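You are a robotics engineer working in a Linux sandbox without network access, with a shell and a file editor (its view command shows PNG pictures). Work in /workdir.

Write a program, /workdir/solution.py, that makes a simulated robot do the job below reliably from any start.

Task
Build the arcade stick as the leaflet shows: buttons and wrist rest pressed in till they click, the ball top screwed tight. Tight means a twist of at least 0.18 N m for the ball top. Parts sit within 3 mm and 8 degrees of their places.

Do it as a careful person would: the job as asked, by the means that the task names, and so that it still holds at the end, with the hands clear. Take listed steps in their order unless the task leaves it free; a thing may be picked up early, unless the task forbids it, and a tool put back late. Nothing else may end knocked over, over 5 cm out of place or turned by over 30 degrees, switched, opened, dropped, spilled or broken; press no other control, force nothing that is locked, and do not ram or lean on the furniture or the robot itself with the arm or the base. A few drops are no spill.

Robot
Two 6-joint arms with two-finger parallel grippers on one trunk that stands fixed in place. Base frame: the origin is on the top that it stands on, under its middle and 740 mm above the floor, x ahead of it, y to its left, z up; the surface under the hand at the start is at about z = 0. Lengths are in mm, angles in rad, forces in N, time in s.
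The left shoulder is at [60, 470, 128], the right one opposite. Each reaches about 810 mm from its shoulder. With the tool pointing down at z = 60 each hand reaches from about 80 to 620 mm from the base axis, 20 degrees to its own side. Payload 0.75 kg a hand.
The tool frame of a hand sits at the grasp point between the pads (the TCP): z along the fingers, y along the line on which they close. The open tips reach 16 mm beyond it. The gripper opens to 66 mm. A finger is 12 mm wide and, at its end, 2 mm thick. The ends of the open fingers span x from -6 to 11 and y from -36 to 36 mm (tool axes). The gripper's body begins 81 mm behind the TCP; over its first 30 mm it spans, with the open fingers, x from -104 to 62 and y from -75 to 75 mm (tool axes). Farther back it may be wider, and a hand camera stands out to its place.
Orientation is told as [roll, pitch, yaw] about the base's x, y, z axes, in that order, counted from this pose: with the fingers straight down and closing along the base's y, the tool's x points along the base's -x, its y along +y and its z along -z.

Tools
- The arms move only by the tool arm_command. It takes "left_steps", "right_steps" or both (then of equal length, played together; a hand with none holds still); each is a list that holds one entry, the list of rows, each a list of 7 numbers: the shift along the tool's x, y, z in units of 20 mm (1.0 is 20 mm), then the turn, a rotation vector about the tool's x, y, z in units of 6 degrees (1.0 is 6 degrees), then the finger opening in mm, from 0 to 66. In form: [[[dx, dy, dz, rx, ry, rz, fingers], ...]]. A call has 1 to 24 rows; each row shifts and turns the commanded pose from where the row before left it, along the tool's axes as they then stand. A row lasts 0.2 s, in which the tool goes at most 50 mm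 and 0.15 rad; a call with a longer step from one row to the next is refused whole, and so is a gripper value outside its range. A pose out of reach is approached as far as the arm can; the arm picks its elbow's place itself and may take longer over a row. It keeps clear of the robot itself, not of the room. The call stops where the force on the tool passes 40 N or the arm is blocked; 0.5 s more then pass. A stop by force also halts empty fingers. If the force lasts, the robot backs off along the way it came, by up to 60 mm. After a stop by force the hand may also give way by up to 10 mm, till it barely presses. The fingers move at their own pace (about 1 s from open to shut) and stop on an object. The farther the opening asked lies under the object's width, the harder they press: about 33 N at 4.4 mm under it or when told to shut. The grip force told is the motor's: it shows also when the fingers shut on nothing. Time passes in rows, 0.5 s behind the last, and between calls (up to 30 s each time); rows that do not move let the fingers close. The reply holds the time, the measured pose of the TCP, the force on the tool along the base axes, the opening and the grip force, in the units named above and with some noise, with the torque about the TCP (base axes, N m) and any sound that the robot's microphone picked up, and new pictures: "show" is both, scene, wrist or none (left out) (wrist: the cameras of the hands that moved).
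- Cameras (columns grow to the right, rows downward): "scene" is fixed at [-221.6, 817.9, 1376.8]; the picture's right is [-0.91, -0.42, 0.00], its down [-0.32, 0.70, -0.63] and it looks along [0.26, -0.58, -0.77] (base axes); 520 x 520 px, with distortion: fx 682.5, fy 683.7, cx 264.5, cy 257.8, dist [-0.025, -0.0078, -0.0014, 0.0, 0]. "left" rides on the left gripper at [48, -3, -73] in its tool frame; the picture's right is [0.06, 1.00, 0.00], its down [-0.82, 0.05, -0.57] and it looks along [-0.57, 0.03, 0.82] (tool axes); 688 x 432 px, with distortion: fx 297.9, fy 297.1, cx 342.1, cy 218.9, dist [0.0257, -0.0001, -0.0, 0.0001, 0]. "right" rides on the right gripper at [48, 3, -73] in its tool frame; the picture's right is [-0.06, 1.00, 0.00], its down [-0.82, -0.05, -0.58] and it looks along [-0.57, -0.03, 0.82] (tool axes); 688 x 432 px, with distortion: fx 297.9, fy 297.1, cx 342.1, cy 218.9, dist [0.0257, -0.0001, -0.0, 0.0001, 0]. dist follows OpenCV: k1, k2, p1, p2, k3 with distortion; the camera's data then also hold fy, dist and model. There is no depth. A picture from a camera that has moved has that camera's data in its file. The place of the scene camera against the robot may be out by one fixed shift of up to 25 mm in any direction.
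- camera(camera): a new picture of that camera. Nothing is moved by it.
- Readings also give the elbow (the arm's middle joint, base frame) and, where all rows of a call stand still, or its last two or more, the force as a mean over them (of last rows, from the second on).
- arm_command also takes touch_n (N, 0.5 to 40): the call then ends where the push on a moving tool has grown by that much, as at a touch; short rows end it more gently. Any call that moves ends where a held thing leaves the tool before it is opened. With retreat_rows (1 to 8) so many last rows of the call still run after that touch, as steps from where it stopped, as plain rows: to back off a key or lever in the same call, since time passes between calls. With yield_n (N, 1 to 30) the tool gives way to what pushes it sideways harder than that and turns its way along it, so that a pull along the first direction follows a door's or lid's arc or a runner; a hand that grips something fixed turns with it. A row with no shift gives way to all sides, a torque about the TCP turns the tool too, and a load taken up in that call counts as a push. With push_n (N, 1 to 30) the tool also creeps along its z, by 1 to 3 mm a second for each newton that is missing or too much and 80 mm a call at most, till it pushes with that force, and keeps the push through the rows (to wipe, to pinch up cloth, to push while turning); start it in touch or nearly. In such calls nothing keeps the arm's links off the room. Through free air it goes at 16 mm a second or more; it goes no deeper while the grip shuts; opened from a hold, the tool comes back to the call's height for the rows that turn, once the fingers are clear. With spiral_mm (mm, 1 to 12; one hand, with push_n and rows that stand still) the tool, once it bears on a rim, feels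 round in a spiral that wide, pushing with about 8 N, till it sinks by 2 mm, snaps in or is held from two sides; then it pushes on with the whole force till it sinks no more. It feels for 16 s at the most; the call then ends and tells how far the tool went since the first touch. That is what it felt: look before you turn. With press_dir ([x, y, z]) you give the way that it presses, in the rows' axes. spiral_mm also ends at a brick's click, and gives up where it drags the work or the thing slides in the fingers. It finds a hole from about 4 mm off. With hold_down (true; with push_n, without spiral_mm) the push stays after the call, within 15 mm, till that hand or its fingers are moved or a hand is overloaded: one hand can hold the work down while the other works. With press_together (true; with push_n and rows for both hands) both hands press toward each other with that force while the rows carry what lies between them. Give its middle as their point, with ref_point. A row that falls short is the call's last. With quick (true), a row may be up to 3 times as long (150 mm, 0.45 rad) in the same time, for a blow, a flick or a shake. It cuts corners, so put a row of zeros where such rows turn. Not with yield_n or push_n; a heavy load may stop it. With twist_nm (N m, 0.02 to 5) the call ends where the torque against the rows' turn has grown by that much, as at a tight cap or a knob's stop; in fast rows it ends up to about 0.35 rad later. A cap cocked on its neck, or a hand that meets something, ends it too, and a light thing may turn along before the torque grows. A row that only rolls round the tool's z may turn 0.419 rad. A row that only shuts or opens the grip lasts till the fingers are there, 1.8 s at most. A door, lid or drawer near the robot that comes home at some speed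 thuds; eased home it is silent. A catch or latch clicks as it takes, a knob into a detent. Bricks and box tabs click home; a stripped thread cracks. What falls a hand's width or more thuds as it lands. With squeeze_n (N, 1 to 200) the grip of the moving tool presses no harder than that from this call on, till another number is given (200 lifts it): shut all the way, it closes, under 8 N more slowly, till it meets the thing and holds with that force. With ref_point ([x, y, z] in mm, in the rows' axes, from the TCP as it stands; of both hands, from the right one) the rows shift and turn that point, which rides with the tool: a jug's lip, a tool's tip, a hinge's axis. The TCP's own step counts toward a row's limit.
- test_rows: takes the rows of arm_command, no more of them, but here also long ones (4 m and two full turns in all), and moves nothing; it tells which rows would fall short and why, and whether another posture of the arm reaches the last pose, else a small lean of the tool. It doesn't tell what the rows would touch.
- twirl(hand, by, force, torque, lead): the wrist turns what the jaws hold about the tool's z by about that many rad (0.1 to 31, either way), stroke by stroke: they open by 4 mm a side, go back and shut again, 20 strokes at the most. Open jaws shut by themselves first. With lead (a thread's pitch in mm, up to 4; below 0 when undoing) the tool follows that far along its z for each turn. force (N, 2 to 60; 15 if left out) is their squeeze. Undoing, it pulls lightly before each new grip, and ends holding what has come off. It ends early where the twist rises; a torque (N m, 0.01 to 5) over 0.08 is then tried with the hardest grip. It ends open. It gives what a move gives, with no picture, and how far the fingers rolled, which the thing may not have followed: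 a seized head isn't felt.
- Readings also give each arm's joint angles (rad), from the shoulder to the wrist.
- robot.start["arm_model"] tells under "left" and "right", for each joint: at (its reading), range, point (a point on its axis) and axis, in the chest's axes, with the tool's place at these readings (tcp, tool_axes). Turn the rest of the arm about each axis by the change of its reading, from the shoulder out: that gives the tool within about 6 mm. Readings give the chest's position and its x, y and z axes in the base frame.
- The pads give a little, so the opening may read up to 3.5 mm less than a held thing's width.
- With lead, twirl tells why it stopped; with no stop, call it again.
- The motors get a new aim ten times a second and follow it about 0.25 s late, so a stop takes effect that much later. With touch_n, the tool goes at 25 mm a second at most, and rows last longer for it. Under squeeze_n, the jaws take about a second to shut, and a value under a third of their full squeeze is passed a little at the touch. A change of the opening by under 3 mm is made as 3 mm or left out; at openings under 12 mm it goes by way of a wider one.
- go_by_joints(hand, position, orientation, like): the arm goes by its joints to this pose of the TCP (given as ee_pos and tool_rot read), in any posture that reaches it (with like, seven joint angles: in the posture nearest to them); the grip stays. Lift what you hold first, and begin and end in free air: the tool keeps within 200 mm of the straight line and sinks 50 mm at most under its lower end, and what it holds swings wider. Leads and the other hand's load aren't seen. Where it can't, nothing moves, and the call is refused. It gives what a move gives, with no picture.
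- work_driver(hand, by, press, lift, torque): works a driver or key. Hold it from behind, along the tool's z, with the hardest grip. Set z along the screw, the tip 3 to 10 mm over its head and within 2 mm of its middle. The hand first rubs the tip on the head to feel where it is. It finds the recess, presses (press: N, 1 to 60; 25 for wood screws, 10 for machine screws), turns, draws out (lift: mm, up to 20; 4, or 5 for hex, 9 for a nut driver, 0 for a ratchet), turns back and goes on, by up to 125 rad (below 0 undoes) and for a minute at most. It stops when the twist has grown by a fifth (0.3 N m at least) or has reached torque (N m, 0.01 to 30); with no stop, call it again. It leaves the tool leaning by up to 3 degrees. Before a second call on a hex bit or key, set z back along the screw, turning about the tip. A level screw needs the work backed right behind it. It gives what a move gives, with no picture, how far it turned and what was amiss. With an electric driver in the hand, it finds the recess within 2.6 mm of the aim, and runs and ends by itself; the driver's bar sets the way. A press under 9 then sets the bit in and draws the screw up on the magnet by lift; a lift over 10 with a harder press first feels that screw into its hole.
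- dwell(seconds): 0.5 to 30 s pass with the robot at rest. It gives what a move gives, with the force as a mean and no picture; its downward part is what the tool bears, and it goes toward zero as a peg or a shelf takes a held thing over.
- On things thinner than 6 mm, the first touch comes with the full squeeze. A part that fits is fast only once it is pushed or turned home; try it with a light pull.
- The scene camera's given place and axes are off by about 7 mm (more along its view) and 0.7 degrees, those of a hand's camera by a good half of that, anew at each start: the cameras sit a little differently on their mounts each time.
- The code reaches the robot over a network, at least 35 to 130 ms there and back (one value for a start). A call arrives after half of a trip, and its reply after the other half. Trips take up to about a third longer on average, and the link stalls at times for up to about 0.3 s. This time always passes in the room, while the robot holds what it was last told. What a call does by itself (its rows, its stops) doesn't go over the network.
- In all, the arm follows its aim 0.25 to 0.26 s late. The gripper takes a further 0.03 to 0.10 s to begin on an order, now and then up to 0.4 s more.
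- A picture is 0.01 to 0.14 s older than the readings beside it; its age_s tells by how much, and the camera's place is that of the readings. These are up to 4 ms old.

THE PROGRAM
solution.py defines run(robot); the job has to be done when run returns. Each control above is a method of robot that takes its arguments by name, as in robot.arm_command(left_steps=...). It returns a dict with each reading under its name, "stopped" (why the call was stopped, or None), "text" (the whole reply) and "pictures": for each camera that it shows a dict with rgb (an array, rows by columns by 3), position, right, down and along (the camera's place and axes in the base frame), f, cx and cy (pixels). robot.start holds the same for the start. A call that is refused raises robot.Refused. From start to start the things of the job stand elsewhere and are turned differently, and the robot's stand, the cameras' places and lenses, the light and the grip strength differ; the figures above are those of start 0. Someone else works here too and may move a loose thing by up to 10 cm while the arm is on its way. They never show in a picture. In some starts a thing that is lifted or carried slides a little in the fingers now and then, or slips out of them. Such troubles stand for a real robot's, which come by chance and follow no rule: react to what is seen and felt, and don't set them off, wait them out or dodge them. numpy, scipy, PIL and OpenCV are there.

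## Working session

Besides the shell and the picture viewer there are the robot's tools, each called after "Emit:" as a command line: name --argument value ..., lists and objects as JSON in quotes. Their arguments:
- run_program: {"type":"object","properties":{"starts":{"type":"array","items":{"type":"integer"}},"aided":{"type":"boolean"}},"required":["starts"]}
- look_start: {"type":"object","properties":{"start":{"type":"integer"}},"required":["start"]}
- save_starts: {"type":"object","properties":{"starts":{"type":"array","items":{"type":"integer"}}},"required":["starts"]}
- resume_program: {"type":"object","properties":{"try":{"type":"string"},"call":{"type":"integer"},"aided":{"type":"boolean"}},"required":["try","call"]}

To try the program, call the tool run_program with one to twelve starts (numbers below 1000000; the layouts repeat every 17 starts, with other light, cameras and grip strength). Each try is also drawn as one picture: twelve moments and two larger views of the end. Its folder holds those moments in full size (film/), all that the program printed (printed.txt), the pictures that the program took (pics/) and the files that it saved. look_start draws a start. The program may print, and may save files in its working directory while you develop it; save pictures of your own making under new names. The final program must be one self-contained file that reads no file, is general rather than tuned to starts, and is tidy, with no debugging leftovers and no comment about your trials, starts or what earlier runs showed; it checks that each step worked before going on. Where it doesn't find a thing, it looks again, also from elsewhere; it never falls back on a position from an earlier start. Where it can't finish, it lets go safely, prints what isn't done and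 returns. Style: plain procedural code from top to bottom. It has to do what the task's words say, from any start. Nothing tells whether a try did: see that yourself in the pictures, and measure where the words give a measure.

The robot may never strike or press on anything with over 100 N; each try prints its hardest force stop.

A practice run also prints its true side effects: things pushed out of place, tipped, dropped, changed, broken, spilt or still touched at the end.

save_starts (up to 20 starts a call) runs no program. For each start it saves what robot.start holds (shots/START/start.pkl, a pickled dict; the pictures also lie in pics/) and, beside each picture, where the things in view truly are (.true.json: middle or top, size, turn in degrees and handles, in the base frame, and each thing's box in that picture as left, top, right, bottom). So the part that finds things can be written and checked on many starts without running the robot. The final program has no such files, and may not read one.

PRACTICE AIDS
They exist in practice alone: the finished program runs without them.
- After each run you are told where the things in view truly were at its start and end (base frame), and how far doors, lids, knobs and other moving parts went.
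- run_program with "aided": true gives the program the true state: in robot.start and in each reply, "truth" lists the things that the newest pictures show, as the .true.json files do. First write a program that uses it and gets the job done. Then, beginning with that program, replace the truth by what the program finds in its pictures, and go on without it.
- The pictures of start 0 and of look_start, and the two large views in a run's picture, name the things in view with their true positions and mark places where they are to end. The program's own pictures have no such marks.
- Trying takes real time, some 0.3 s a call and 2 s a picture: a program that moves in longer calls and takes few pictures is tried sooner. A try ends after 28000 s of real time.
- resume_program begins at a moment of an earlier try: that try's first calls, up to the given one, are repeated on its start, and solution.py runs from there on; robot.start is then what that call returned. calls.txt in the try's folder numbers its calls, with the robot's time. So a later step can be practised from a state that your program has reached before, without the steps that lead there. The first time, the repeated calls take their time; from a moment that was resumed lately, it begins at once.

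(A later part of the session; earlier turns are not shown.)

```bash
cd /workdir && ls dev dev/src runs && wc -l dev/src/*.py
```

```text
dev:
base.py
build.sh
cal1.py
cal2.py
cal3.py
cal4.py
cal5.py
cal6.py
cal7.py
cal8.py
h_rec.py
h_survey.py
h_x.py
lib.py
mont.py
src
t1.py
t2.py
t3.py
t4.py
t5.py
t_find.py

dev/src:
10_geometry.py
20_arm.py
30_camera.py
40_case.py
50_parts.py
55_room.py
60_survey.py
70_handle.py
80_build.py

runs:
002_start1
003_start3
005_start9
006_start1
006_start12
007_start1
008_start1
009_start0
010_start0
010_start4
011_start0
011_start4
012_start1
012_start12
012_start13
012_start14
012_start2
012_start3
012_start5
012_start7
012_start8
012_start9
013_start3
014_start3
015_start1
016_start1
017_start1
   98 dev/src/10_geometry.py
  189 dev/src/20_arm.py
  158 dev/src/30_camera.py
  163 dev/src/40_case.py
  277 dev/src/50_parts.py
  119 dev/src/55_room.py
  183 dev/src/60_survey.py
  136 dev/src/70_handle.py
   26 dev/src/80_build.py
 1349 total
```

```bash
cd /workdir && cat dev/src/0*.py dev/src/10*.py dev/src/20*.py dev/src/30*.py 2>/dev/null
```

```text
"""Builds the arcade stick as its leaflet shows.

The arms' readings are degrees off, so both arms are first calibrated against the case with their
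hand cameras. Each part is then found, taken, measured in the fingers, set in its place and checked.
Lengths are in mm and angles in rad. Poses are 4 x 4 matrices in the base frame unless named otherwise.
"""
from itertools import product

import cv2
import numpy as np
from scipy.ndimage import map_coordinates
from scipy.optimize import least_squares
from scipy.spatial.transform import Rotation

UP = np.array([0.0, 0.0, 1.0])
TOOL_DOWN = np.diag([-1.0, 1.0, -1.0])


class Unfinished(Exception):
    """A step of the job that cannot be done."""


# ---------------------------------------------------------------- geometry

def turn(vector):
    return cv2.Rodrigues(np.asarray(vector, float))[0]


def turn_vector(matrix):
    return Rotation.from_matrix(matrix).as_rotvec()


def pose(position=(0, 0, 0), axes=np.eye(3)):
    result = np.eye(4)
    result[:3, :3], result[:3, 3] = axes, position
    return result


def inverse(frame):
    return pose(-frame[:3, :3].T @ frame[:3, 3], frame[:3, :3].T)


def carry(frame, points):
    """Points given in a frame, told in its parent."""
    return np.asarray(points, float) @ frame[:3, :3].T + frame[:3, 3]


def shifted(frame, by):
    return pose(by) @ frame


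def nudged(frame, change):
    """The frame shifted by change[:3] and turned about its origin by change[3:] degrees."""
    return pose(frame[:3, 3] + change[:3], turn(np.radians(change[3:])) @ frame[:3, :3])


def flat_pose(x, y, z, yaw):
    return pose((x, y, z), turn(UP * yaw))


def yaw_of(frame):
    return np.arctan2(frame[1, 0], frame[0, 0])


def tool_axes(yaw, pitch=0.0, roll=0.0):
    return Rotation.from_euler("xyz", [roll, pitch, yaw]).as_matrix() @ TOOL_DOWN


def unit(vectors):
    return vectors / (np.linalg.norm(vectors, axis=-1, keepdims=True) + 1e-12)


def square(columns):
    left, _, right = np.linalg.svd(np.column_stack(columns))
    return left @ right


def turn_onto(start, end):
    """The shortest turn that takes one direction to another."""
    axis = np.cross(start, end)
    if np.linalg.norm(axis) < 1e-9:
        axis = np.cross(start, np.eye(3)[np.argmin(np.abs(start))])
    return turn(unit(axis) * angle_between(start, end))


def angle_between(one, other):
    return np.arccos(np.clip(unit(one) @ unit(other), -1, 1))


def wrapped(angle):
    return (angle + np.pi) % (2 * np.pi) - np.pi


def spokes(count):
    angles = np.arange(count) * 2 * np.pi / count
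    return np.column_stack([np.cos(angles), np.sin(angles), np.zeros(count)])


# ---------------------------------------------------------------- arms

JOINTS = [0, 1, 3, 4, 5, 6]
WRIST = 200.0
REACH = 584.0
TRAVEL_HEIGHT = 150.0
OPEN = 66.0


def make_arm(robot, name):
    start = robot.start
    model, picture = start["arm_model"][name], start["pictures"][name]
    chest = np.array(start["chest position"], float)
    arm = {
        "robot": robot, "name": name, "grip": OPEN, "offsets": np.zeros(6), "gains": np.ones(3), "heard": [], "adrift": True,
       
        "axes": unit(np.array(model["axis"], float)[JOINTS]),
        "points": np.array(model["point"], float)[JOINTS] + chest,
        "at": np.array(model["at"], float)[JOINTS],
        "range": np.array(model["range"], float)[JOINTS],
        "home": pose(model["tcp"] + chest, square(model["tool_axes"])),
        # How far the command leads each joint as it moves down (row 0) and up (row 1) its range.
        "lead": np.array([[-2, -20, -15, -3, -3, 0], [2, -3, -1, 2, 4, 5]]) / 1000,
    }
    take_reading(arm, start)
    camera = pose(picture["position"], square([picture["right"], picture["down"], picture["along"]]))
    arm["given_mount"] = arm["mount"] = inverse(arm["read"]) @ camera
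    arm["aim"] = arm["joints"] + arm["lead"].mean(axis=0)
    return arm


def forward(arm, joints):
    """The tool's pose at these joint angles, and its Jacobian."""
    frame, axes, points = np.eye(4), np.empty((6, 3)), np.empty((6, 3))
    for i, (axis, point) in enumerate(zip(arm["axes"], arm["points"])):
        axes[i], points[i] = frame[:3, :3] @ axis, carry(frame, point)
        spin = turn(axis * (joints[i] - arm["at"][i]))
        frame = frame @ pose(point - spin @ point, spin)
    frame = frame @ arm["home"]
    return frame, np.vstack([np.cross(axes, frame[:3, 3] - points).T, axes.T])


def solve_joints(arm, goal, joints):
    joints = np.array(joints, float)
    for _ in range(25):
        frame, jacobian = forward(arm, joints)
        miss = np.r_[goal[:3, 3] - frame[:3, 3], turn_vector(goal[:3, :3] @ frame[:3, :3].T)]
        step = np.linalg.lstsq(jacobian, miss, rcond=None)[0]
        joints += step * min(1.0, 0.5 / (np.abs(step).max() + 1e-12))
        if np.abs(step).max() < 1e-5:
            return joints
    return None


def posture(arm, goal):
    """The joint readings that put the tool truly at a pose, or None where it is out of reach."""
    reach = goal[:3, 3] - WRIST * goal[:3, 2] - arm["points"][1]
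    if np.linalg.norm(reach) > REACH:
        return None
    side = arm["axes"][0][2]
    heading = np.arctan2(reach[1], reach[0])
    yaw = np.arctan2(-goal[0, 1], goal[1, 1])
    joints = solve_joints(arm, goal, [side * heading, 0.2, 1.5, 0.0, 1.4, side * wrapped(heading - yaw)])
    if joints is None:
        return None
    joints = wrapped(joints - arm["offsets"])
    inside = (joints > arm["range"][:, 0] + 0.15) & (joints < arm["range"][:, 1] - 0.15)
    return joints if inside.all() and joints[4] > 0.2 and abs(joints[3]) < 1.7 else None


def take_reading(arm, reply):
    name = arm["name"]
    roll, pitch, yaw = reply[name + "_tool_rot"]
    arm["read"] = pose(reply[name + "_ee_pos"], tool_axes(yaw, pitch, roll))
    rough = np.array(reply[name + "_joint angles"], float)[JOINTS]
    fine = solve_joints(arm, arm["read"], rough)
    arm["joints"] = fine if fine is not None and np.abs(fine - rough).max() < 0.02 else rough
    arm["width"] = reply[name + "_width"]
    arm["force"] = np.array(reply.get(name + "_mean force", reply[name + "_wrist_force"]), float)
    arm["reply"] = reply
    arm["heard"] += [line for line in reply.get("text", "").splitlines() if line.startswith("heard")]


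def tool_pose(arm):
    """Where the tool truly is."""
    return forward(arm, arm["joints"] + arm["offsets"])[0]


def rows_along(frames, grip):
    rows = []
    for before, after in zip(frames, frames[1:]):
        step = inverse(before) @ after
        rows.append([*step[:3, 3] / 20, *np.degrees(turn_vector(step[:3, :3])) / 6, grip])
    return [[float(value) for value in row] for row in rows]


def path_between(arm, start, end, stride):
    """Poses from one set of joint angles to another: straight for the tool, never round a joint's stop."""
    first, last = forward(arm, start)[0][:3, 3], forward(arm, end)[0][:3, 3]
    count = int(max(1, np.ceil(np.linalg.norm(last - first) / stride)))
    while True:
        frames = [pose(first + share * (last - first), forward(arm, start + share * (end - start))[0][:3, :3])
                  for share in np.linspace(0, 1, count + 1)]
        turns = [np.linalg.norm(turn_vector(a[:3, :3].T @ b[:3, :3])) for a, b in zip(frames, frames[1:])]
        if max(turns) < 0.14:
            return frames
        count = max(count + 1, int(count * max(turns) / 0.14))


def send(arm, rows, **options):
    """Plays rows; tells whether they all ran."""
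    for first in range(0, len(rows), 24):
        reply = arm["robot"].arm_command(**{arm["name"] + "_steps": [rows[first:first + 24]]}, **options)
        take_reading(arm, reply)
        if reply["stopped"] or "approached as far as" in reply["text"]:
            arm["aim"], arm["adrift"] = arm["joints"].copy(), True
            return False
    return True


def still_rows(arm, count):
    return [[0.0] * 6 + [float(arm["grip"])] for _ in range(count)]


def aim_for(arm, goal):
    """The joint command that brings each joint to rest at its goal against its friction."""
    gap, lead = goal - arm["joints"], arm["aim"] - arm["joints"]
    down, up = arm["lead"]
    near = np.abs(gap) < 0.012
    lead = np.where(gap > 0, np.where(near, np.maximum(lead, up), up), np.where(near, np.minimum(lead, down), down))
    return np.where(np.abs(gap) < 0.0008, arm["aim"], goal + lead)


def move(arm, goal, stride=40.0, free=True, **options):
    """Takes the tool straight to a true pose; tells whether nothing stopped it. Free moves teach the friction."""
    joints = posture(arm, goal)
    if joints is None:
        return False
    before, aim = arm["joints"], aim_for(arm, joints)
    rows = rows_along(path_between(arm, arm["aim"], aim, stride), arm["grip"])
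    arm["aim"] = aim
    if not send(arm, rows + still_rows(arm, 1), **options):
        return False
    for i, moved in enumerate(arm["joints"] - before):
        if free and not arm["adrift"] and 0.004 < abs(moved) < 0.2:
            way = int(moved > 0)
            arm["lead"][way, i] += 0.3 * np.clip(aim[i] - arm["joints"][i] - arm["lead"][way, i], -0.01, 0.01)
    return True


def renew_aim(arm):
    """Makes the commanded pose known again after a call that left it open. Only in free air."""
    aim = arm["joints"] + arm["lead"].mean(axis=0)
    frame = forward(arm, aim)[0]
    angles = Rotation.from_matrix(frame[:3, :3] @ TOOL_DOWN).as_euler("xyz")
    try:
        take_reading(arm, arm["robot"].go_by_joints(
            hand=arm["name"], position=frame[:3, 3].tolist(), orientation=angles.tolist(),
            like=np.insert(aim, 2, 0.0).tolist()))
    except arm["robot"].Refused:
        return
    arm["aim"], arm["adrift"] = aim, False


def set_grip(arm, opening, **options):
    arm["grip"] = float(np.clip(opening, 0, OPEN))
    send(arm, still_rows(arm, 3), **options)




def settle(arm, goal, within=0.4, stride=20.0):
    """Takes the tool to a pose and corrects it until it is that near."""
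    for _ in range(5):
        if not move(arm, goal, stride):
            return False
        if np.linalg.norm(tool_pose(arm)[:3, 3] - goal[:3, 3]) < within:
            break
    return True


def withdraw(arm, by):
    """Moves the hand off what it may touch, and makes its commanded pose known again."""
    for share in (1.0, 0.6, 0.3):
        if posture(arm, shifted(tool_pose(arm), share * by)) is not None:
            move(arm, shifted(tool_pose(arm), share * by), 8.0, False)
            break
    if arm["adrift"]:
        renew_aim(arm)
# ---------------------------------------------------------------- pictures

# Corners of one finger in the tool frame, y counted outward from the inner face of its tip.
TIP_FRONT, TIP_REAR, TIP_OUTER = (8.1, 0.0, 15.8), (-1.5, 0.0, 15.8), (8.1, 2.7, 15.8)
FINGER_FRONT, FINGER_REAR = (15.65, 17.0, -20.0), (-17.6, 4.4, -30.0)
# Level maps of the table.
MAP_CELL, MAP_CORNER, MAP_SHAPE = 3.0, np.array([-150.0, -720.0]), (400, 300)
MAP_SPOTS = np.stack([*np.mgrid[:MAP_SHAPE[0], :MAP_SHAPE[1]][::-1] * MAP_CELL + MAP_CORNER[:, None, None],
                      np.zeros(MAP_SHAPE)], axis=-1)


def make_view(arm, picture):
    return {"arm": arm, "picture": picture, "joints": arm["joints"], "width": arm["width"], "layers": {},
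            "tool": tool_pose(arm), "camera": tool_pose(arm) @ arm["mount"], "mount": arm["mount"]}


def look(arm):
    reply = arm["robot"].camera(camera=arm["name"])
    return make_view(arm, reply["pictures"][arm["name"]])


def project(view, points, camera=None):
    picture = view["picture"]
    camera = view["camera"] if camera is None else camera
    local = (np.reshape(points, (-1, 3)) - camera[:3, 3]) @ camera[:3, :3]
    x, y = (local[:, :2] / np.maximum(local[:, 2:], 1e-3)).T
    k1, k2, p1, p2 = picture["dist"][:4]
    r2 = np.minimum(x * x + y * y, 4.0)
    scale = 1 + k1 * r2 + k2 * r2 * r2
    pixels = np.column_stack([(x * scale + 2 * p1 * x * y + p2 * r2) * picture["f"] + picture["cx"],
                              (y * scale + 2 * p2 * x * y + p1 * r2) * picture["fy"] + picture["cy"]])
    pixels[local[:, 2] < 1] = -1e4
    return np.clip(pixels, -1e4, 1e4)


def rays(view, pixels):
    picture = view["picture"]
    lens = np.array([[picture["f"], 0, picture["cx"]], [0, picture["fy"], picture["cy"]], [0, 0, 1]])
    flat = cv2.undistortPoints(np.reshape(pixels, (-1, 1, 2)).astype(float), lens, np.array(picture["dist"], float))
    return unit(np.column_stack([flat[:, 0], np.ones(len(flat))])) @ view["camera"][:3, :3].T


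def at_height(view, pixels, height):
    """Where the rays through these pixels meet a level plane."""
    ways, eye = rays(view, pixels), view["camera"][:3, 3]
    return eye + ways * ((height - eye[2]) / np.minimum(ways[:, 2], -0.02))[:, None]


def finger_edges(width):
    """Points on the fingers' outline in the tool frame, each edge's direction, and its side."""
    points, tangents = [], []
    for side in (1, -1):
        for start, end, count, sense in ((TIP_OUTER, FINGER_FRONT, 14, 1), (TIP_REAR, FINGER_REAR, 14, -1),
                                         (TIP_FRONT, TIP_REAR, 4, -1)):
            start, end = (np.add(corner, (0, width / 2, 0)) * (1, side, 1) for corner in (start, end))
            points.append(start + np.linspace(0.15, 0.85, count)[:, None] * (end - start))
            tangents.append(np.tile(unit(end - start) * sense * side, (count, 1)))
    return np.vstack(points), np.vstack(tangents)


def clear_of_fingers(view, margin=3):
    """Mask of the pixels that the fingers do not cover."""
    mask = np.ones(view["picture"]["rgb"].shape[:2], np.uint8)
    front, rear = np.subtract(FINGER_FRONT, TIP_OUTER), np.subtract(FINGER_REAR, TIP_REAR)
    blade = [TIP_FRONT, TIP_REAR, TIP_REAR + 2.0 * rear, (10, 60, -66), TIP_OUTER + 2.2 * front, TIP_OUTER]
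    knuckle = [(26 + 9.5 * x, y, -59 + 10.5 * z) for x, z, _ in spokes(12) for y in (5, 27)]
    for side in (1, -1):
        for corners in (blade, knuckle):
            points = (np.array(corners, float) + (0, view["width"] / 2, 0)) * (1, side, 1)
            pixels = project(view, points, view["mount"])
            hull = cv2.convexHull(np.round(pixels[pixels[:, 0] > -1e4]).astype(np.int32))
            cv2.fillConvexPoly(mask, hull, 0)
    return cv2.erode(mask, np.ones((2 * margin + 1,) * 2, np.uint8)) > 0


def inside(mask, pixels, border=2):
    columns, rows = np.round(pixels).astype(int).T
    within = (columns >= border) & (rows >= border) & (columns < mask.shape[1] - border) & (rows < mask.shape[0] - border)
    return within & mask[np.where(within, rows, 0), np.where(within, columns, 0)]


def colours(view):
    """The picture, lightly smoothed, with the camera's colour cast taken out."""
    return cv2.GaussianBlur(view["picture"]["rgb"].astype(np.float32), (0, 0), 0.7) * view["arm"]["gains"].astype(np.float32)


def sample(image, pixels):
    return map_coordinates(image, [pixels[..., 1], pixels[..., 0]], order=1, mode="nearest")


def edge_normals(view, points, tangents, camera=None):
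    """Pixels of edge points and the unit normals there, to the left of each tangent in the picture."""
    pixels = project(view, points, camera)
    along = unit(project(view, points + 0.3 * tangents, camera) - pixels)
    return pixels, np.column_stack([along[:, 1], -along[:, 0]])


def rises(image, pixels, normals, offsets):
    """How steeply an image rises along each normal at each of the offsets."""
    spots = pixels[:, None] + normals[:, None] * np.broadcast_to(offsets, (len(pixels), np.shape(offsets)[-1]))[..., None]
    return sample(image, spots + 0.8 * normals[:, None]) - sample(image, spots - 0.8 * normals[:, None])


def peaks(strength, offsets):
    """For each row of strengths the offset of its best peak, near peaks preferred, and its height."""
    rows, last = np.arange(len(strength)), len(offsets) - 2
    best = np.argmax(strength * np.exp(-0.8 * (offsets / offsets[-1]) ** 2), axis=1)
    for _ in range(3):
        best = np.clip(best, 1, last)
        best += np.argmax([strength[rows, best + step] for step in (-1, 0, 1)], axis=0) - 1
    real = (best >= 1) & (best <= last)
    best = np.clip(best, 1, last)
    before, top, after = (strength[rows, best + step] for step in (-1, 0, 1))
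    shift = np.clip(0.5 * (before - after) / np.minimum(before - 2 * top + after, -1e-9), -1, 1)
    return offsets[best] + shift * (offsets[1] - offsets[0]), np.where(real, top, 0.0)


def misses(view, edges, camera=None, frame=None):
    """Distances in pixels from model points to the picture's edges that were matched to them."""
    points, found, normals = edges
    points = points if frame is None else carry(frame, points)
    return ((project(view, points, camera) - found) * normals).sum(axis=1)


def robust_fit(errors, priors, start, scale):
    """Least squares that outliers among the errors do not sway."""
    values = np.array(start, float)
    for _ in range(4):
        error = errors(values)
        weights = np.r_[1 / np.sqrt(1 + (error / scale) ** 2), np.ones(len(priors(values)))]
        now = np.r_[error, priors(values)]
        slopes = np.column_stack([(np.r_[errors(values + step), priors(values + step)] - now) / 0.01
                                  for step in 0.01 * np.eye(len(values))])
        values -= np.linalg.lstsq(slopes * weights[:, None], now * weights, rcond=None)[0]
    return values


def level_map(view, image, height):
    """An image laid out on a level plane, rows along y and columns along x, and where it is known."""
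    pixels = project(view, MAP_SPOTS + height * UP)
    known = inside(clear_of_fingers(view, 6), pixels).reshape(MAP_SHAPE)
    pixels = pixels.reshape(*MAP_SHAPE, 2).astype(np.float32)
    return cv2.remap(image, pixels[..., 0], pixels[..., 1], cv2.INTER_LINEAR), known


def best_placement(maps, templates, size, yaws):
    """The score and the level pose at which templates, given by along and across, match level maps best."""
    half = int(size / MAP_CELL)
    ys, xs = np.mgrid[-half:half + 1, -half:half + 1] * MAP_CELL
    best = (-np.inf, None)
    for yaw in np.radians(yaws):
        layouts = templates(xs * np.cos(yaw) + ys * np.sin(yaw), ys * np.cos(yaw) - xs * np.sin(yaw))
        score = sum(cv2.filter2D(np.float32(image), -1, np.float32(layout), borderType=cv2.BORDER_CONSTANT)
                    for image, layout in zip(maps, layouts))
        _, top, _, (column, row) = cv2.minMaxLoc(score)
        if top > best[0]:
            best = (top, flat_pose(*MAP_SPOTS[row, column], yaw))
    return best
```

```bash
cd /workdir && cat dev/src/40*.py dev/src/50*.py
```

```text
# ---------------------------------------------------------------- the case

# The case's frame lies in the middle of its top, x along its length with the lever on the left.
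CASE_TOP = 50.0
CASE_HALF = np.array([130.0, 90.0])
BOX_CORNERS = np.array([(-1, -1, 0), (1, -1, 0), (1, 1, 0), (-1, 1, 0)]) * np.r_[CASE_HALF, 0]
LEVER = np.array([-78.0, 8.0, 0.0])
SHAFT_HEIGHT = 37.0
RECESS = np.array([0.0, -66.0, 0.0])
# The leaflet's buttons in its order: colour, place and radius of the hole.
BUTTONS = [("white", (-45, 67), 12), ("green", (-8, 67), 12),
           ("blue", (20, 16), 15), ("yellow", (54, 30), 15), ("red", (91, 30), 15),
           ("red", (14, -22), 15), ("blue", (49, -8), 15), ("yellow", (86, -8), 15)]


def case_edges():
    """Edges on the case's top: points, directions to their brighter side, and what they belong to."""
    points, normals, names = [], [], []

    def circle(name, centre, radius, count, sense):
        points.append(np.r_[centre[:2], 0] + radius * spokes(count))
        normals.append(sense * spokes(count))
        names.extend([name] * count)

    def outline(name, corners, spacing, sense, trim):
        for start, end in zip(corners, np.roll(corners, -1, axis=0)):
            count = max(2, int(np.linalg.norm(end - start) / spacing))
            points.append(start + np.linspace(trim, 1 - trim, count)[:, None] * (end - start))
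            normals.append(np.tile(sense * np.cross(unit(end - start), UP), (count, 1)))
            names.extend([name] * count)

    corners = np.array([(-1, -1, 0), (1, -1, 0), (1, 1, 0), (-1, 1, 0)], float)
    for index, (_, place, radius) in enumerate(BUTTONS):
        circle(f"hole {index}", place, radius - 0.22, 24, 1)
    circle("ring", LEVER, 38.8, 48, 1)
    circle("ring", LEVER, 40.9, 48, -1)
    for way in spokes(8):
        across = 4 * np.cross(UP, way)
        outline("mark", LEVER + np.array([27.4 * way - across, 36.4 * way, 27.4 * way + across]), 9, -1, 0.35)
    for corner in corners:
        circle("mark", corner * (119.2, 79.2, 0), 2.95, 6, -1)
    outline("recess", RECESS + corners * (99.9, 14.95, 0), 6, 1, 0.06)
    outline("rim", corners * np.r_[CASE_HALF, 0], 8, 1, 0.09)
    return np.vstack(points), np.vstack(normals), np.array(names)


def fit_case(view, case, searches, hidden=None):
    """Fits the case's edges from a guess of its pose; gives the pose, the matched edges and their share."""
    image = colours(view)
    shade, orange = np.sqrt(image.mean(axis=2)) / 4, (image[..., 0] - image[..., 2]) / 80
    clear = clear_of_fingers(view) if hidden is None else clear_of_fingers(view) & ~hidden
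    points, bright, names = case_edges()
    eye = carry(inverse(case), view["camera"][:3, 3])
    usable = ~((names == "rim") & (((eye - points) * bright).sum(axis=1) > 0))
    points, bright, names = points[usable], bright[usable], names[usable]
    pivot = pose(carry(inverse(case), view["tool"][:3, 3]) * (1, 1, 0))
    guess, change = case @ pivot, np.zeros(6)

    def placed(values):
        return nudged(guess, values) @ inverse(pivot)

    for search in searches:
        case = placed(change)
        pixels, normals = edge_normals(view, carry(case, points), np.cross(bright, UP) @ case[:3, :3].T)
        offsets = np.arange(-search, search + 0.1, 0.5)
        strength = np.where((names == "ring")[:, None], rises(orange, pixels, normals, offsets),
                            rises(shade, pixels, normals, offsets))
        offset, height = peaks(strength, offsets)
        shown = inside(clear, pixels)
        good = shown & (height > 0.05)
        edges = (points[good], (pixels + normals * offset[:, None])[good], normals[good])
        change = robust_fit(lambda values: misses(view, edges, frame=placed(values)),
                            lambda values: values * (0.1 if search > 4 else 0.3), change, max(search / 6, 0.35))
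    close = np.abs(misses(view, edges, frame=placed(change))) < 0.8
    return placed(change), tuple(part[close] for part in edges), close.sum() / max(shown.sum(), 1)


def guess_case(views):
    """A rough pose of the case: a dark slab with an orange ring, sought in the views laid out level."""
    dark, ring = np.zeros((2, *MAP_SHAPE), np.float32)
    for view in views:
        image, known = level_map(view, colours(view), CASE_TOP)
        red, green, blue = image.transpose(2, 0, 1) + 4
        dark += known * np.where(blue > 0.88 * red, np.where(green < 170, 1.0, 0.0), -1.0)
        thin = cv2.morphologyEx((red - green) / (red + green), cv2.MORPH_TOPHAT, np.ones((4, 4), np.uint8))
        ring += known * np.clip(thin - 0.04, 0, 0.1) * 10

    def slab_and_ring(along, across):
        beyond = np.maximum(np.abs(along) - CASE_HALF[0], np.abs(across) - CASE_HALF[1])
        return [np.where(beyond < 0, 1.0, np.where(beyond < 25, -1.0, 0.0)),
                6 * np.exp(-0.5 * ((np.hypot(along - LEVER[0], across - LEVER[1]) - 40) / 12) ** 2)]

    return shifted(best_placement([dark, ring], slab_and_ring, 195, range(0, 360, 4))[1], CASE_TOP * UP)


def seek_case(view, case, hidden=None):
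    """Fits the case where its guessed pose or the camera's may be far out; None if it is not seen."""
    tool = pose(view["tool"][:3, 3])
    tries = [np.zeros(6)] + [sign * step for step in np.diag([14, 14, 0, 4, 4, 6])[[0, 1, 3, 4, 5]] for sign in (1, -1)]
    for change in tries:
        fit = fit_case(view, nudged(tool, change) @ inverse(tool) @ case, (24, 18, 12, 8, 5, 3, 2, 2), hidden)
        if fit[2] > 0.6 and len(fit[1][0]) > 130:
            return fit
    return None


def find_finger_edges(view, search):
    points, tangents = finger_edges(view["width"])
    pixels, normals = edge_normals(view, points, tangents, view["mount"])
    offsets = np.arange(-search, search + 0.1, 0.5)
    offset, height = peaks(rises(np.sqrt(colours(view).mean(axis=2)) / 4, pixels, normals, offsets), offsets)
    good = (height > 0.3) & inside(np.ones(view["picture"]["rgb"].shape[:2], bool), pixels)
    return points[good], (pixels + normals * offset[:, None])[good], normals[good]


def renew_views(views):
    for view in views:
        view["mount"] = view["arm"]["mount"]
        view["tool"] = forward(view["arm"], view["joints"] + view["arm"]["offsets"])[0]
        view["camera"] = view["tool"] @ view["mount"]


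def calibrate_mount(arm, views):
    """Finds where the camera sits on the hand from the fingers' outline."""
    shift = np.zeros(3)
    for search in (36, 24, 14, 8, 4, 2):
        for view in views:
            view["fingers"] = find_finger_edges(view, search)
        shift = robust_fit(lambda by: np.concatenate([misses(view, view["fingers"], shifted(arm["given_mount"], by))
                                                      for view in views]),
                           lambda by: by / 2, shift, max(search / 5, 0.4))
        arm["mount"] = shifted(arm["given_mount"], shift)
        renew_views(views)


def calibrate(arms, views, case):
    """Finds the joints' offsets, the cameras' mounts and the case's pose that explain all matched edges."""
    def unpack(values):
        mounts = {arm["name"]: (np.radians(part[:6]), nudged(arm["given_mount"], part[6:]))
                  for arm, part in zip(arms, values[3:].reshape(-1, 12))}
        return flat_pose(values[0], values[1], CASE_TOP, np.radians(values[2])), mounts

    def errors(values):
        frame, mounts = unpack(values)
        result = [values[3:] / np.tile([3, 1.5, 1.5, 3, 3, 3, 4, 4, 4, 0.3, 0.3, 0.3], len(arms))]
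        for view in views:
            offsets, mount = mounts[view["arm"]["name"]]
            result.append(misses(view, view["fingers"], mount) / 2)
            if "edges" in view:
                camera = forward(view["arm"], view["joints"] + offsets)[0] @ mount
                result.append(misses(view, view["edges"], camera, frame) / 2.5)
        return np.concatenate(result)

    start = [case[0, 3], case[1, 3], np.degrees(yaw_of(case))]
    for arm in arms:
        start += [*np.degrees(arm["offsets"]), *(arm["mount"] - arm["given_mount"])[:3, 3], 0, 0, 0]
    case, mounts = unpack(least_squares(errors, start, loss="soft_l1", f_scale=0.5, max_nfev=30).x)
    for arm in arms:
        arm["offsets"], arm["mount"] = mounts[arm["name"]]
    renew_views(views)
    return case


# ---------------------------------------------------------------- the parts

# A part's frame lies in its middle with z up as it is built in. Round parts: (radius, z) along the outline.
PROFILES = {
    "arcade button": [(14.6, -12.2), (16.5, 4.0), (16.5, 7.4), (12.4, 11.4), (8.0, 12.2)],
    "menu button": [(11.6, -12.2), (13.5, 4.0), (13.5, 7.4), (9.4, 11.4), (6.0, 12.2)],
    "sleeve": [(6.5, -13.4), (6.5, 13.4)],
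    "dust disc": [(19.0, -1.0), (19.0, 1.0)],
    "ball top": [(17 * np.cos(angle), max(17 * np.sin(angle), -16.0)) for angle in np.radians(np.arange(-85, 90, 10))],
}
CLOUDS = {kind: np.vstack([radius * spokes(60) + z * UP for radius, z in profile]) for kind, profile in PROFILES.items()}
REST_HALF = np.array([99.5, 14.5, 8.0])
PEG_SHOULDER = 27.0
ON_LEVER = ("sleeve", "dust disc", "ball top")
CLOUDS["wrist rest"] = np.array(list(product((-1, 1), repeat=3))) * REST_HALF
# Mixes of red, green and blue in which each colour stands out from wood and from the case.
MIXES = {"red": (1, -1, 0), "orange": (1, -1, 0), "yellow": (0.4, 0.5, -1.2), "green": (-1, 1.4, -0.4),
         "blue": (-0.8, 0, 1), "white": (-0.3, 0, 1), "black": (-0.5, -0.5, 0)}


def colour_mask(view, colour):
    image = colours(view)
    red, green, blue = image.transpose(2, 0, 1)
    total = red + green + blue + 20
    if colour == "white":
        return (blue > 0.745 * red) & (green > 0.88 * red) & (blue < 1.1 * red) & (total > np.where(blue < 0.93 * red, 280, 520))
    if colour == "black":
        return (total < 0.55 * cv2.morphologyEx(total, cv2.MORPH_CLOSE, np.ones((45, 45), np.uint8))) & (total < 200)
    return {"red": (red - np.maximum(green, blue) > 0.27 * total) & (green - blue < 0.09 * total),
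            "orange": (red - green > 0.17 * total) & (green - blue > 0.07 * total),
            "yellow": (np.minimum(red, green) - blue > 0.21 * total) & (red - green < 0.17 * total),
            "green": green - np.maximum(red, blue) > 0.09 * total,
            "blue": blue - np.maximum(red, green) > 0.13 * total}[colour]


def layers(view, colour):
    """The picture in the colour's mix, the colour's mask and the mask of what the fingers leave clear."""
    if colour not in view["layers"]:
        clear = clear_of_fingers(view, 2)
        view["layers"][colour] = (colours(view) @ np.float32(MIXES[colour]), colour_mask(view, colour) & clear, clear)
    return view["layers"][colour]


def rest_outline(view, frame):
    """Points of the wrist rest's orange pad that make its outline, and the direction of each edge."""
    shoulder = np.array([(0.0, 0.5)] + [(2.5 * np.cos(a) - 2.5, 5.5 + 2.5 * np.sin(a)) for a in np.radians(np.arange(0, 91, 15))])
    points, tangents = [], []
    for across, along, count in ((1, 0, 22), (0, 1, 6)):
        for side, station in product((1, -1), np.linspace(-1, 1, count) * (REST_HALF[along] - 6)):
            section = np.zeros((len(shoulder), 3))
            section[:, along], section[:, across] = station, side * (REST_HALF[across] - (0.8, 0.4)[across] + shoulder[:, 0])
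            section[:, 2] = shoulder[:, 1]
            points.append(section)
            tangents.append(np.cross(UP, side * np.eye(3)[across]))
    points = np.array(points)
    normals = edge_normals(view, carry(frame, points[:, -1]), -np.array(tangents) @ frame[:3, :3].T)[1]
    reach = (project(view, carry(frame, points)).reshape(len(points), -1, 2) * normals[:, None]).sum(axis=2)
    return points[np.arange(len(points)), reach.argmax(axis=1)], normals


def outline(view, kind, frame):
    """Points of a part that make its outline in a view, and the outward normals there."""
    if kind == "wrist rest":
        return rest_outline(view, frame)
    cloud, normals = CLOUDS[kind], spokes(48)[:, :2]
    if "button" in kind and angle_between(view["camera"][:3, 3] - frame[:3, 3], frame[:3, 2]) < 1.05:
        cloud = cloud[cloud[:, 2] > 0]
    points = cloud[(project(view, carry(frame, cloud)) @ normals.T).argmax(axis=0)]
    if kind == "sleeve":
        flanks = np.flatnonzero(points[:, 2] != np.roll(points[:, 2], 1))
        points = np.vstack([points[::2]] + [points[flanks] * (1, 1, share) for share in np.linspace(-0.8, 0.8, 10)])
        normals = np.vstack([normals[::2]] + [normals[flanks]] * 10)
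    return points, normals


def unblocked(view, points):
    """Which points neither the case nor the wrist rest hides."""
    result = np.ones(len(points), bool)
    for frame, half in view.get("blocks", ()):
        eye, ends = carry(inverse(frame), view["camera"][:3, 3]), carry(inverse(frame), points)
        crossings = np.array([(side * half - eye) / (ends - eye + 1e-9) for side in (-1, 1)])
        enter, leave = crossings.min(axis=0).max(axis=1), crossings.max(axis=0).min(axis=1)
        result &= (enter > leave) | ((1 - enter) * np.linalg.norm(ends - eye, axis=1) < 5) | (np.abs(ends) < half).all(axis=1)
    return result


def match_outline(view, part, frame, search):
    """Matches a part's outline to the picture; gives the matched edges and how many points show."""
    image, _, clear = layers(view, part["colour"])
    points, normals = outline(view, part["kind"], frame)
    pixels, offsets = project(view, carry(frame, points)), np.arange(-search, search + 0.1, 0.5)
    offset, height = peaks(-rises(image, pixels, normals, offsets), offsets)
    found = pixels + normals * offset[:, None]
    shown = inside(clear, pixels + normals) & inside(clear, pixels - normals) & unblocked(view, carry(frame, points))
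    good = shown & inside(clear, found + normals) & (height > 6)
    return (points[good], found[good], normals[good]), shown.sum()


def fit_part(views, part, frame, slack, searches):
    """Fits a part's outline in the views; slack tells how far (mm, degrees) its pose may be from the guess.

    Gives the pose and, for each view, how many points of the outline fit and how many show."""
    free, change = np.flatnonzero(slack), np.zeros(np.count_nonzero(slack))

    def placed(values):
        return nudged(frame, np.eye(6)[free].T @ values)

    for search in searches:
        matches = [match_outline(view, part, placed(change), search) for view in views]

        def errors(values):
            moved = placed(values)
            return np.concatenate([misses(view, edges, frame=moved) for view, (edges, _) in zip(views, matches)])

        change = robust_fit(errors, lambda values: 2 * values / np.array(slack)[free], change, max(search / 5, 0.5))
    return placed(change), np.array([((np.abs(misses(view, edges, frame=placed(change))) < 1.0).sum(), shown)
                                     for view, (edges, shown) in zip(views, matches)])


def filling(view, part, frame):
    """The share of a part's silhouette that has its colour, less that of a band round it."""
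    _, mask, clear = layers(view, part["colour"])
    points, normals = outline(view, part["kind"], frame)
    shown = unblocked(view, carry(frame, points))
    pixels, normals, middle = project(view, carry(frame, points))[shown], normals[shown], project(view, frame[:3, 3])
    inner = np.vstack([middle + share * (pixels - 1.5 * normals - middle) for share in (0.55, 0.7, 0.85)])
    shares = [inside(mask, spots).sum() / max(inside(clear, spots).sum(), 1) for spots in (inner, pixels + 4 * normals)]
    return shares[0] - shares[1]


def lying(kind, spot, floor, axis):
    """The pose of a part with this axis that rests over a spot on a floor."""
    axes = turn_onto(UP, unit(np.array(axis, float)))
    return pose((spot[0], spot[1], floor - (CLOUDS[kind] @ axes.T)[:, 2].min()), axes)


def showing(views, part, frame):
    """The views in which a part at this pose would show, the nearest first."""
    spots = carry(frame, 8 * spokes(8))
    views = [view for view in views
             if (inside(layers(view, part["colour"])[2], project(view, spots), 6) & unblocked(view, spots)).mean() > 0.6]
    return sorted(views, key=lambda view: np.linalg.norm(view["camera"][:3, 3] - frame[:3, 3]))[:4]


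def groove(view, frame):
    """How much darker the line is where an arcade button's cap would meet its rim."""
    eye = carry(inverse(frame), view["camera"][:3, 3])
    ways = spokes(36)[spokes(36) @ unit(eye * (1, 1, 0)) > -0.2]
    points = ways[:, None] * np.arange(7.0, 16.6, 0.5)[:, None] + 7.4 * UP
    shade = np.log(sample(colours(view).sum(axis=2), project(view, carry(frame, points)).reshape(len(ways), -1, 2)) + 20)
    dips = np.minimum(np.maximum.accumulate(shade, axis=1), np.maximum.accumulate(shade[:, ::-1], axis=1)[:, ::-1]) - shade
    return np.percentile(dips[:, 5:].max(axis=1), 35)


def judge(views, part, frame):
    """Fits a resting part from a guess of its pose; gives a mark for the fit, 1 at best, and the pose."""
    views = showing(views, part, frame)
    likely = [view for view in views if filling(view, part, frame) > 0.15]
    if len(likely) < max(1, min(2, len(views) - 1)):
        return 0.0, frame
    turns = abs(frame[2, 2]) < 0.7 or part["kind"] == "wrist rest"
    frame, marks = fit_part(likely, part, frame, (10, 10, 0.2 if part["kind"] == "wrist rest" else 1.5, 0, 0, 20 * turns), (7, 4, 2.5))[0], []
    for view in likely:
        own, ((fit, shown),) = fit_part([view], part, frame, (2, 2, 0, 0, 0, turns), (3, 2))
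        marks.append(fit / (shown + 3) * max(filling(view, part, own), 0) ** 0.5)
    mark = sum(sorted(marks)[-2:]) / min(len(views), 2)
    if part["colour"] == "red" and frame[2, 2] > 0.7:
        grooved = np.mean([min(groove(view, frame), 0.2) for view in likely]) > 0.085
        mark *= 1.0 if grooved == (part["kind"] == "arcade button") else 0.6
    return mark, frame


def blobs(view, part):
    """The middles of the patches in a view that have a part's colour and about its size."""
    mask = cv2.morphologyEx(layers(view, part["colour"])[1].astype(np.uint8), cv2.MORPH_OPEN, np.ones((3, 3), np.uint8))
    _, _, stats, middles = cv2.connectedComponentsWithStats(mask)
    reach = np.linalg.norm(at_height(view, middles, 15.0) - view["camera"][:3, 3], axis=1) / view["picture"]["f"]
    share = stats[:, cv2.CC_STAT_AREA] * reach ** 2 / np.ptp(CLOUDS[part["kind"]][:, 0]) ** 2
    return middles[1:][(share[1:] > 0.2) & (share[1:] < 6)]


def floor_under(world, spot, part):
    """The height of what a part at this spot stands on: the table, the case, the wrist rest or a peg."""
    rest = world["rest"]["frame"]
    if part["kind"] == "dust disc" and abs(spot[2] - PEG_SHOULDER) < 8:
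        return PEG_SHOULDER
    if part["kind"] != "wrist rest" and rest is not None and (np.abs(carry(inverse(rest), spot)[:2]) < REST_HALF[:2]).all():
        return rest[2, 3] + REST_HALF[2]
    return CASE_TOP * (np.abs(carry(inverse(world["case"]), spot)[:2]) < CASE_HALF).all()


def guesses(world, views, part, upset):
    """Poses that a part might have at the patches of its colour: upright, or upset."""
    kind, tried = part["kind"], []
    axes = [UP] + upset * {"sleeve": [*spokes(12)[:6]], "ball top": [], "dust disc": []}.get(kind, [-UP, *spokes(12)])
    floors = (0.0, 2 * REST_HALF[2], CASE_TOP) + (PEG_SHOULDER,) * (kind == "dust disc")
    for view, floor in product(views, floors):
        for pixel, axis in product(blobs(view, part), axes):
            height = lying(kind, UP, floor, axis)[2, 3]
            spot = at_height(view, pixel, height)[0]
            if abs(floor_under(world, spot, part) - floor) > 5 or not within_job(world, spot):
                continue
            if floor == CASE_TOP and at_seat(world, spot):
                continue
            if not any(np.linalg.norm(spot - other) < 5 and way is axis for other, way in tried):
                tried.append((spot, axis))
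                yield lying(kind, spot, floor, axis)


def at_seat(world, spot):
    """Whether a spot lies over one of the case's holes, its recess or its lever."""
    local = carry(inverse(world["case"]), spot)[:2]
    return ((np.abs(local - RECESS[:2]) < REST_HALF[:2] + 4).all()
            or any(np.linalg.norm(local - part["seat"][:2]) < 17 for part in world["parts"]))


def within_job(world, spot):
    """Whether a spot is in the arms' reach and clear of the leaflet and of other work."""
    column, row = np.round((spot[:2] - MAP_CORNER) / MAP_CELL).astype(int)
    return np.hypot(*spot[:2]) < 720 and 0 <= row < MAP_SHAPE[0] and 0 <= column < MAP_SHAPE[1] and world["clutter"][row, column] < 18


def candidates(world, views, part, upset):
    """Marks and poses of what looks like a part in the views."""
    if part["kind"] == "wrist rest":
        return [judge(views, part, guess_rest(views))]
    return [judge(views, part, frame) for frame in guesses(world, views, part, upset)]


def guess_rest(views):
    seen, known = np.zeros((2, *MAP_SHAPE), np.float32)
    for view in views:
        mask, clear = level_map(view, layers(view, "orange")[1].astype(np.float32), 13.0)
        seen, known = seen + mask * clear, known + clear

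    def bar(along, across):
        beyond = np.maximum(np.abs(along) - REST_HALF[0], np.abs(across) - REST_HALF[1])
        return [np.where(beyond < 0, 1.0, np.where(beyond < 15, -1.0, 0.0))]

    return shifted(best_placement([(seen - 0.3 * known) / (known + 0.2)], bar, 120, range(0, 180, 2))[1], REST_HALF[2] * UP)


def list_parts():
    """The parts in the leaflet's order, each with its seat in the case's frame."""
    parts = [(f"{colour} {kind}", kind, colour, (*place, -4.0))
             for colour, place, radius in BUTTONS for kind in ["arcade button" if radius > 13 else "menu button"]]
    parts += [("wrist rest", "wrist rest", "orange", RECESS + (0, 0, 2.0)), ("sleeve", "sleeve", "black", LEVER + (0, 0, 13.4)),
              ("dust disc", "dust disc", "white", LEVER + (0, 0, 1.0)), ("ball top", "ball top", "red", LEVER + (0, 0, 44.0))]
    return [{"name": name, "kind": kind, "colour": colour, "seat": np.array(seat, float), "frame": None, "built": False}
            for name, kind, colour, seat in parts]


def mark_blocks(world, views):
    rest = world["rest"]["frame"]
    for view in views:
        view["blocks"] = [(shifted(world["case"], -CASE_TOP / 2 * UP), np.r_[CASE_HALF, CASE_TOP / 2])]
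        view["blocks"] += [] if rest is None else [(rest, REST_HALF)]


def is_taken(world, colour, frame):
    """Whether a pose belongs to another part, or proved to be no part when seen from close by."""
    others = [part["frame"] for part in world["parts"] if part["colour"] == colour and part["frame"] is not None]
    return any(np.linalg.norm(other[:3, 3] - frame[:3, 3]) < 24 for other in others)


def find_parts(world, views, wanted):
    """Gives the wanted parts that have no pose the poses that fit best in the views."""
    for rests, upset, least in ((True, False, 0.4), (False, False, 0.62), (False, True, 0.5)):
        mark_blocks(world, views)
        missing = [part for part in wanted if part["frame"] is None and (part["kind"] == "wrist rest") == rests]
        found = [(mark * (1.0 if frame[2, 2] > 0.7 else 0.85), kind, colour, frame)
                 for kind, colour in sorted({(part["kind"], part["colour"]) for part in missing})
                 for mark, frame in candidates(world, views, {"kind": kind, "colour": colour}, upset)]
        for mark, kind, colour, frame in sorted(found, key=lambda entry: -entry[0]):
            takers = [part for part in missing if part["frame"] is None and (part["kind"], part["colour"]) == (kind, colour)]
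            if mark > least and takers and not is_taken(world, colour, frame):
                takers[0]["frame"], takers[0]["mark"] = frame, mark
```

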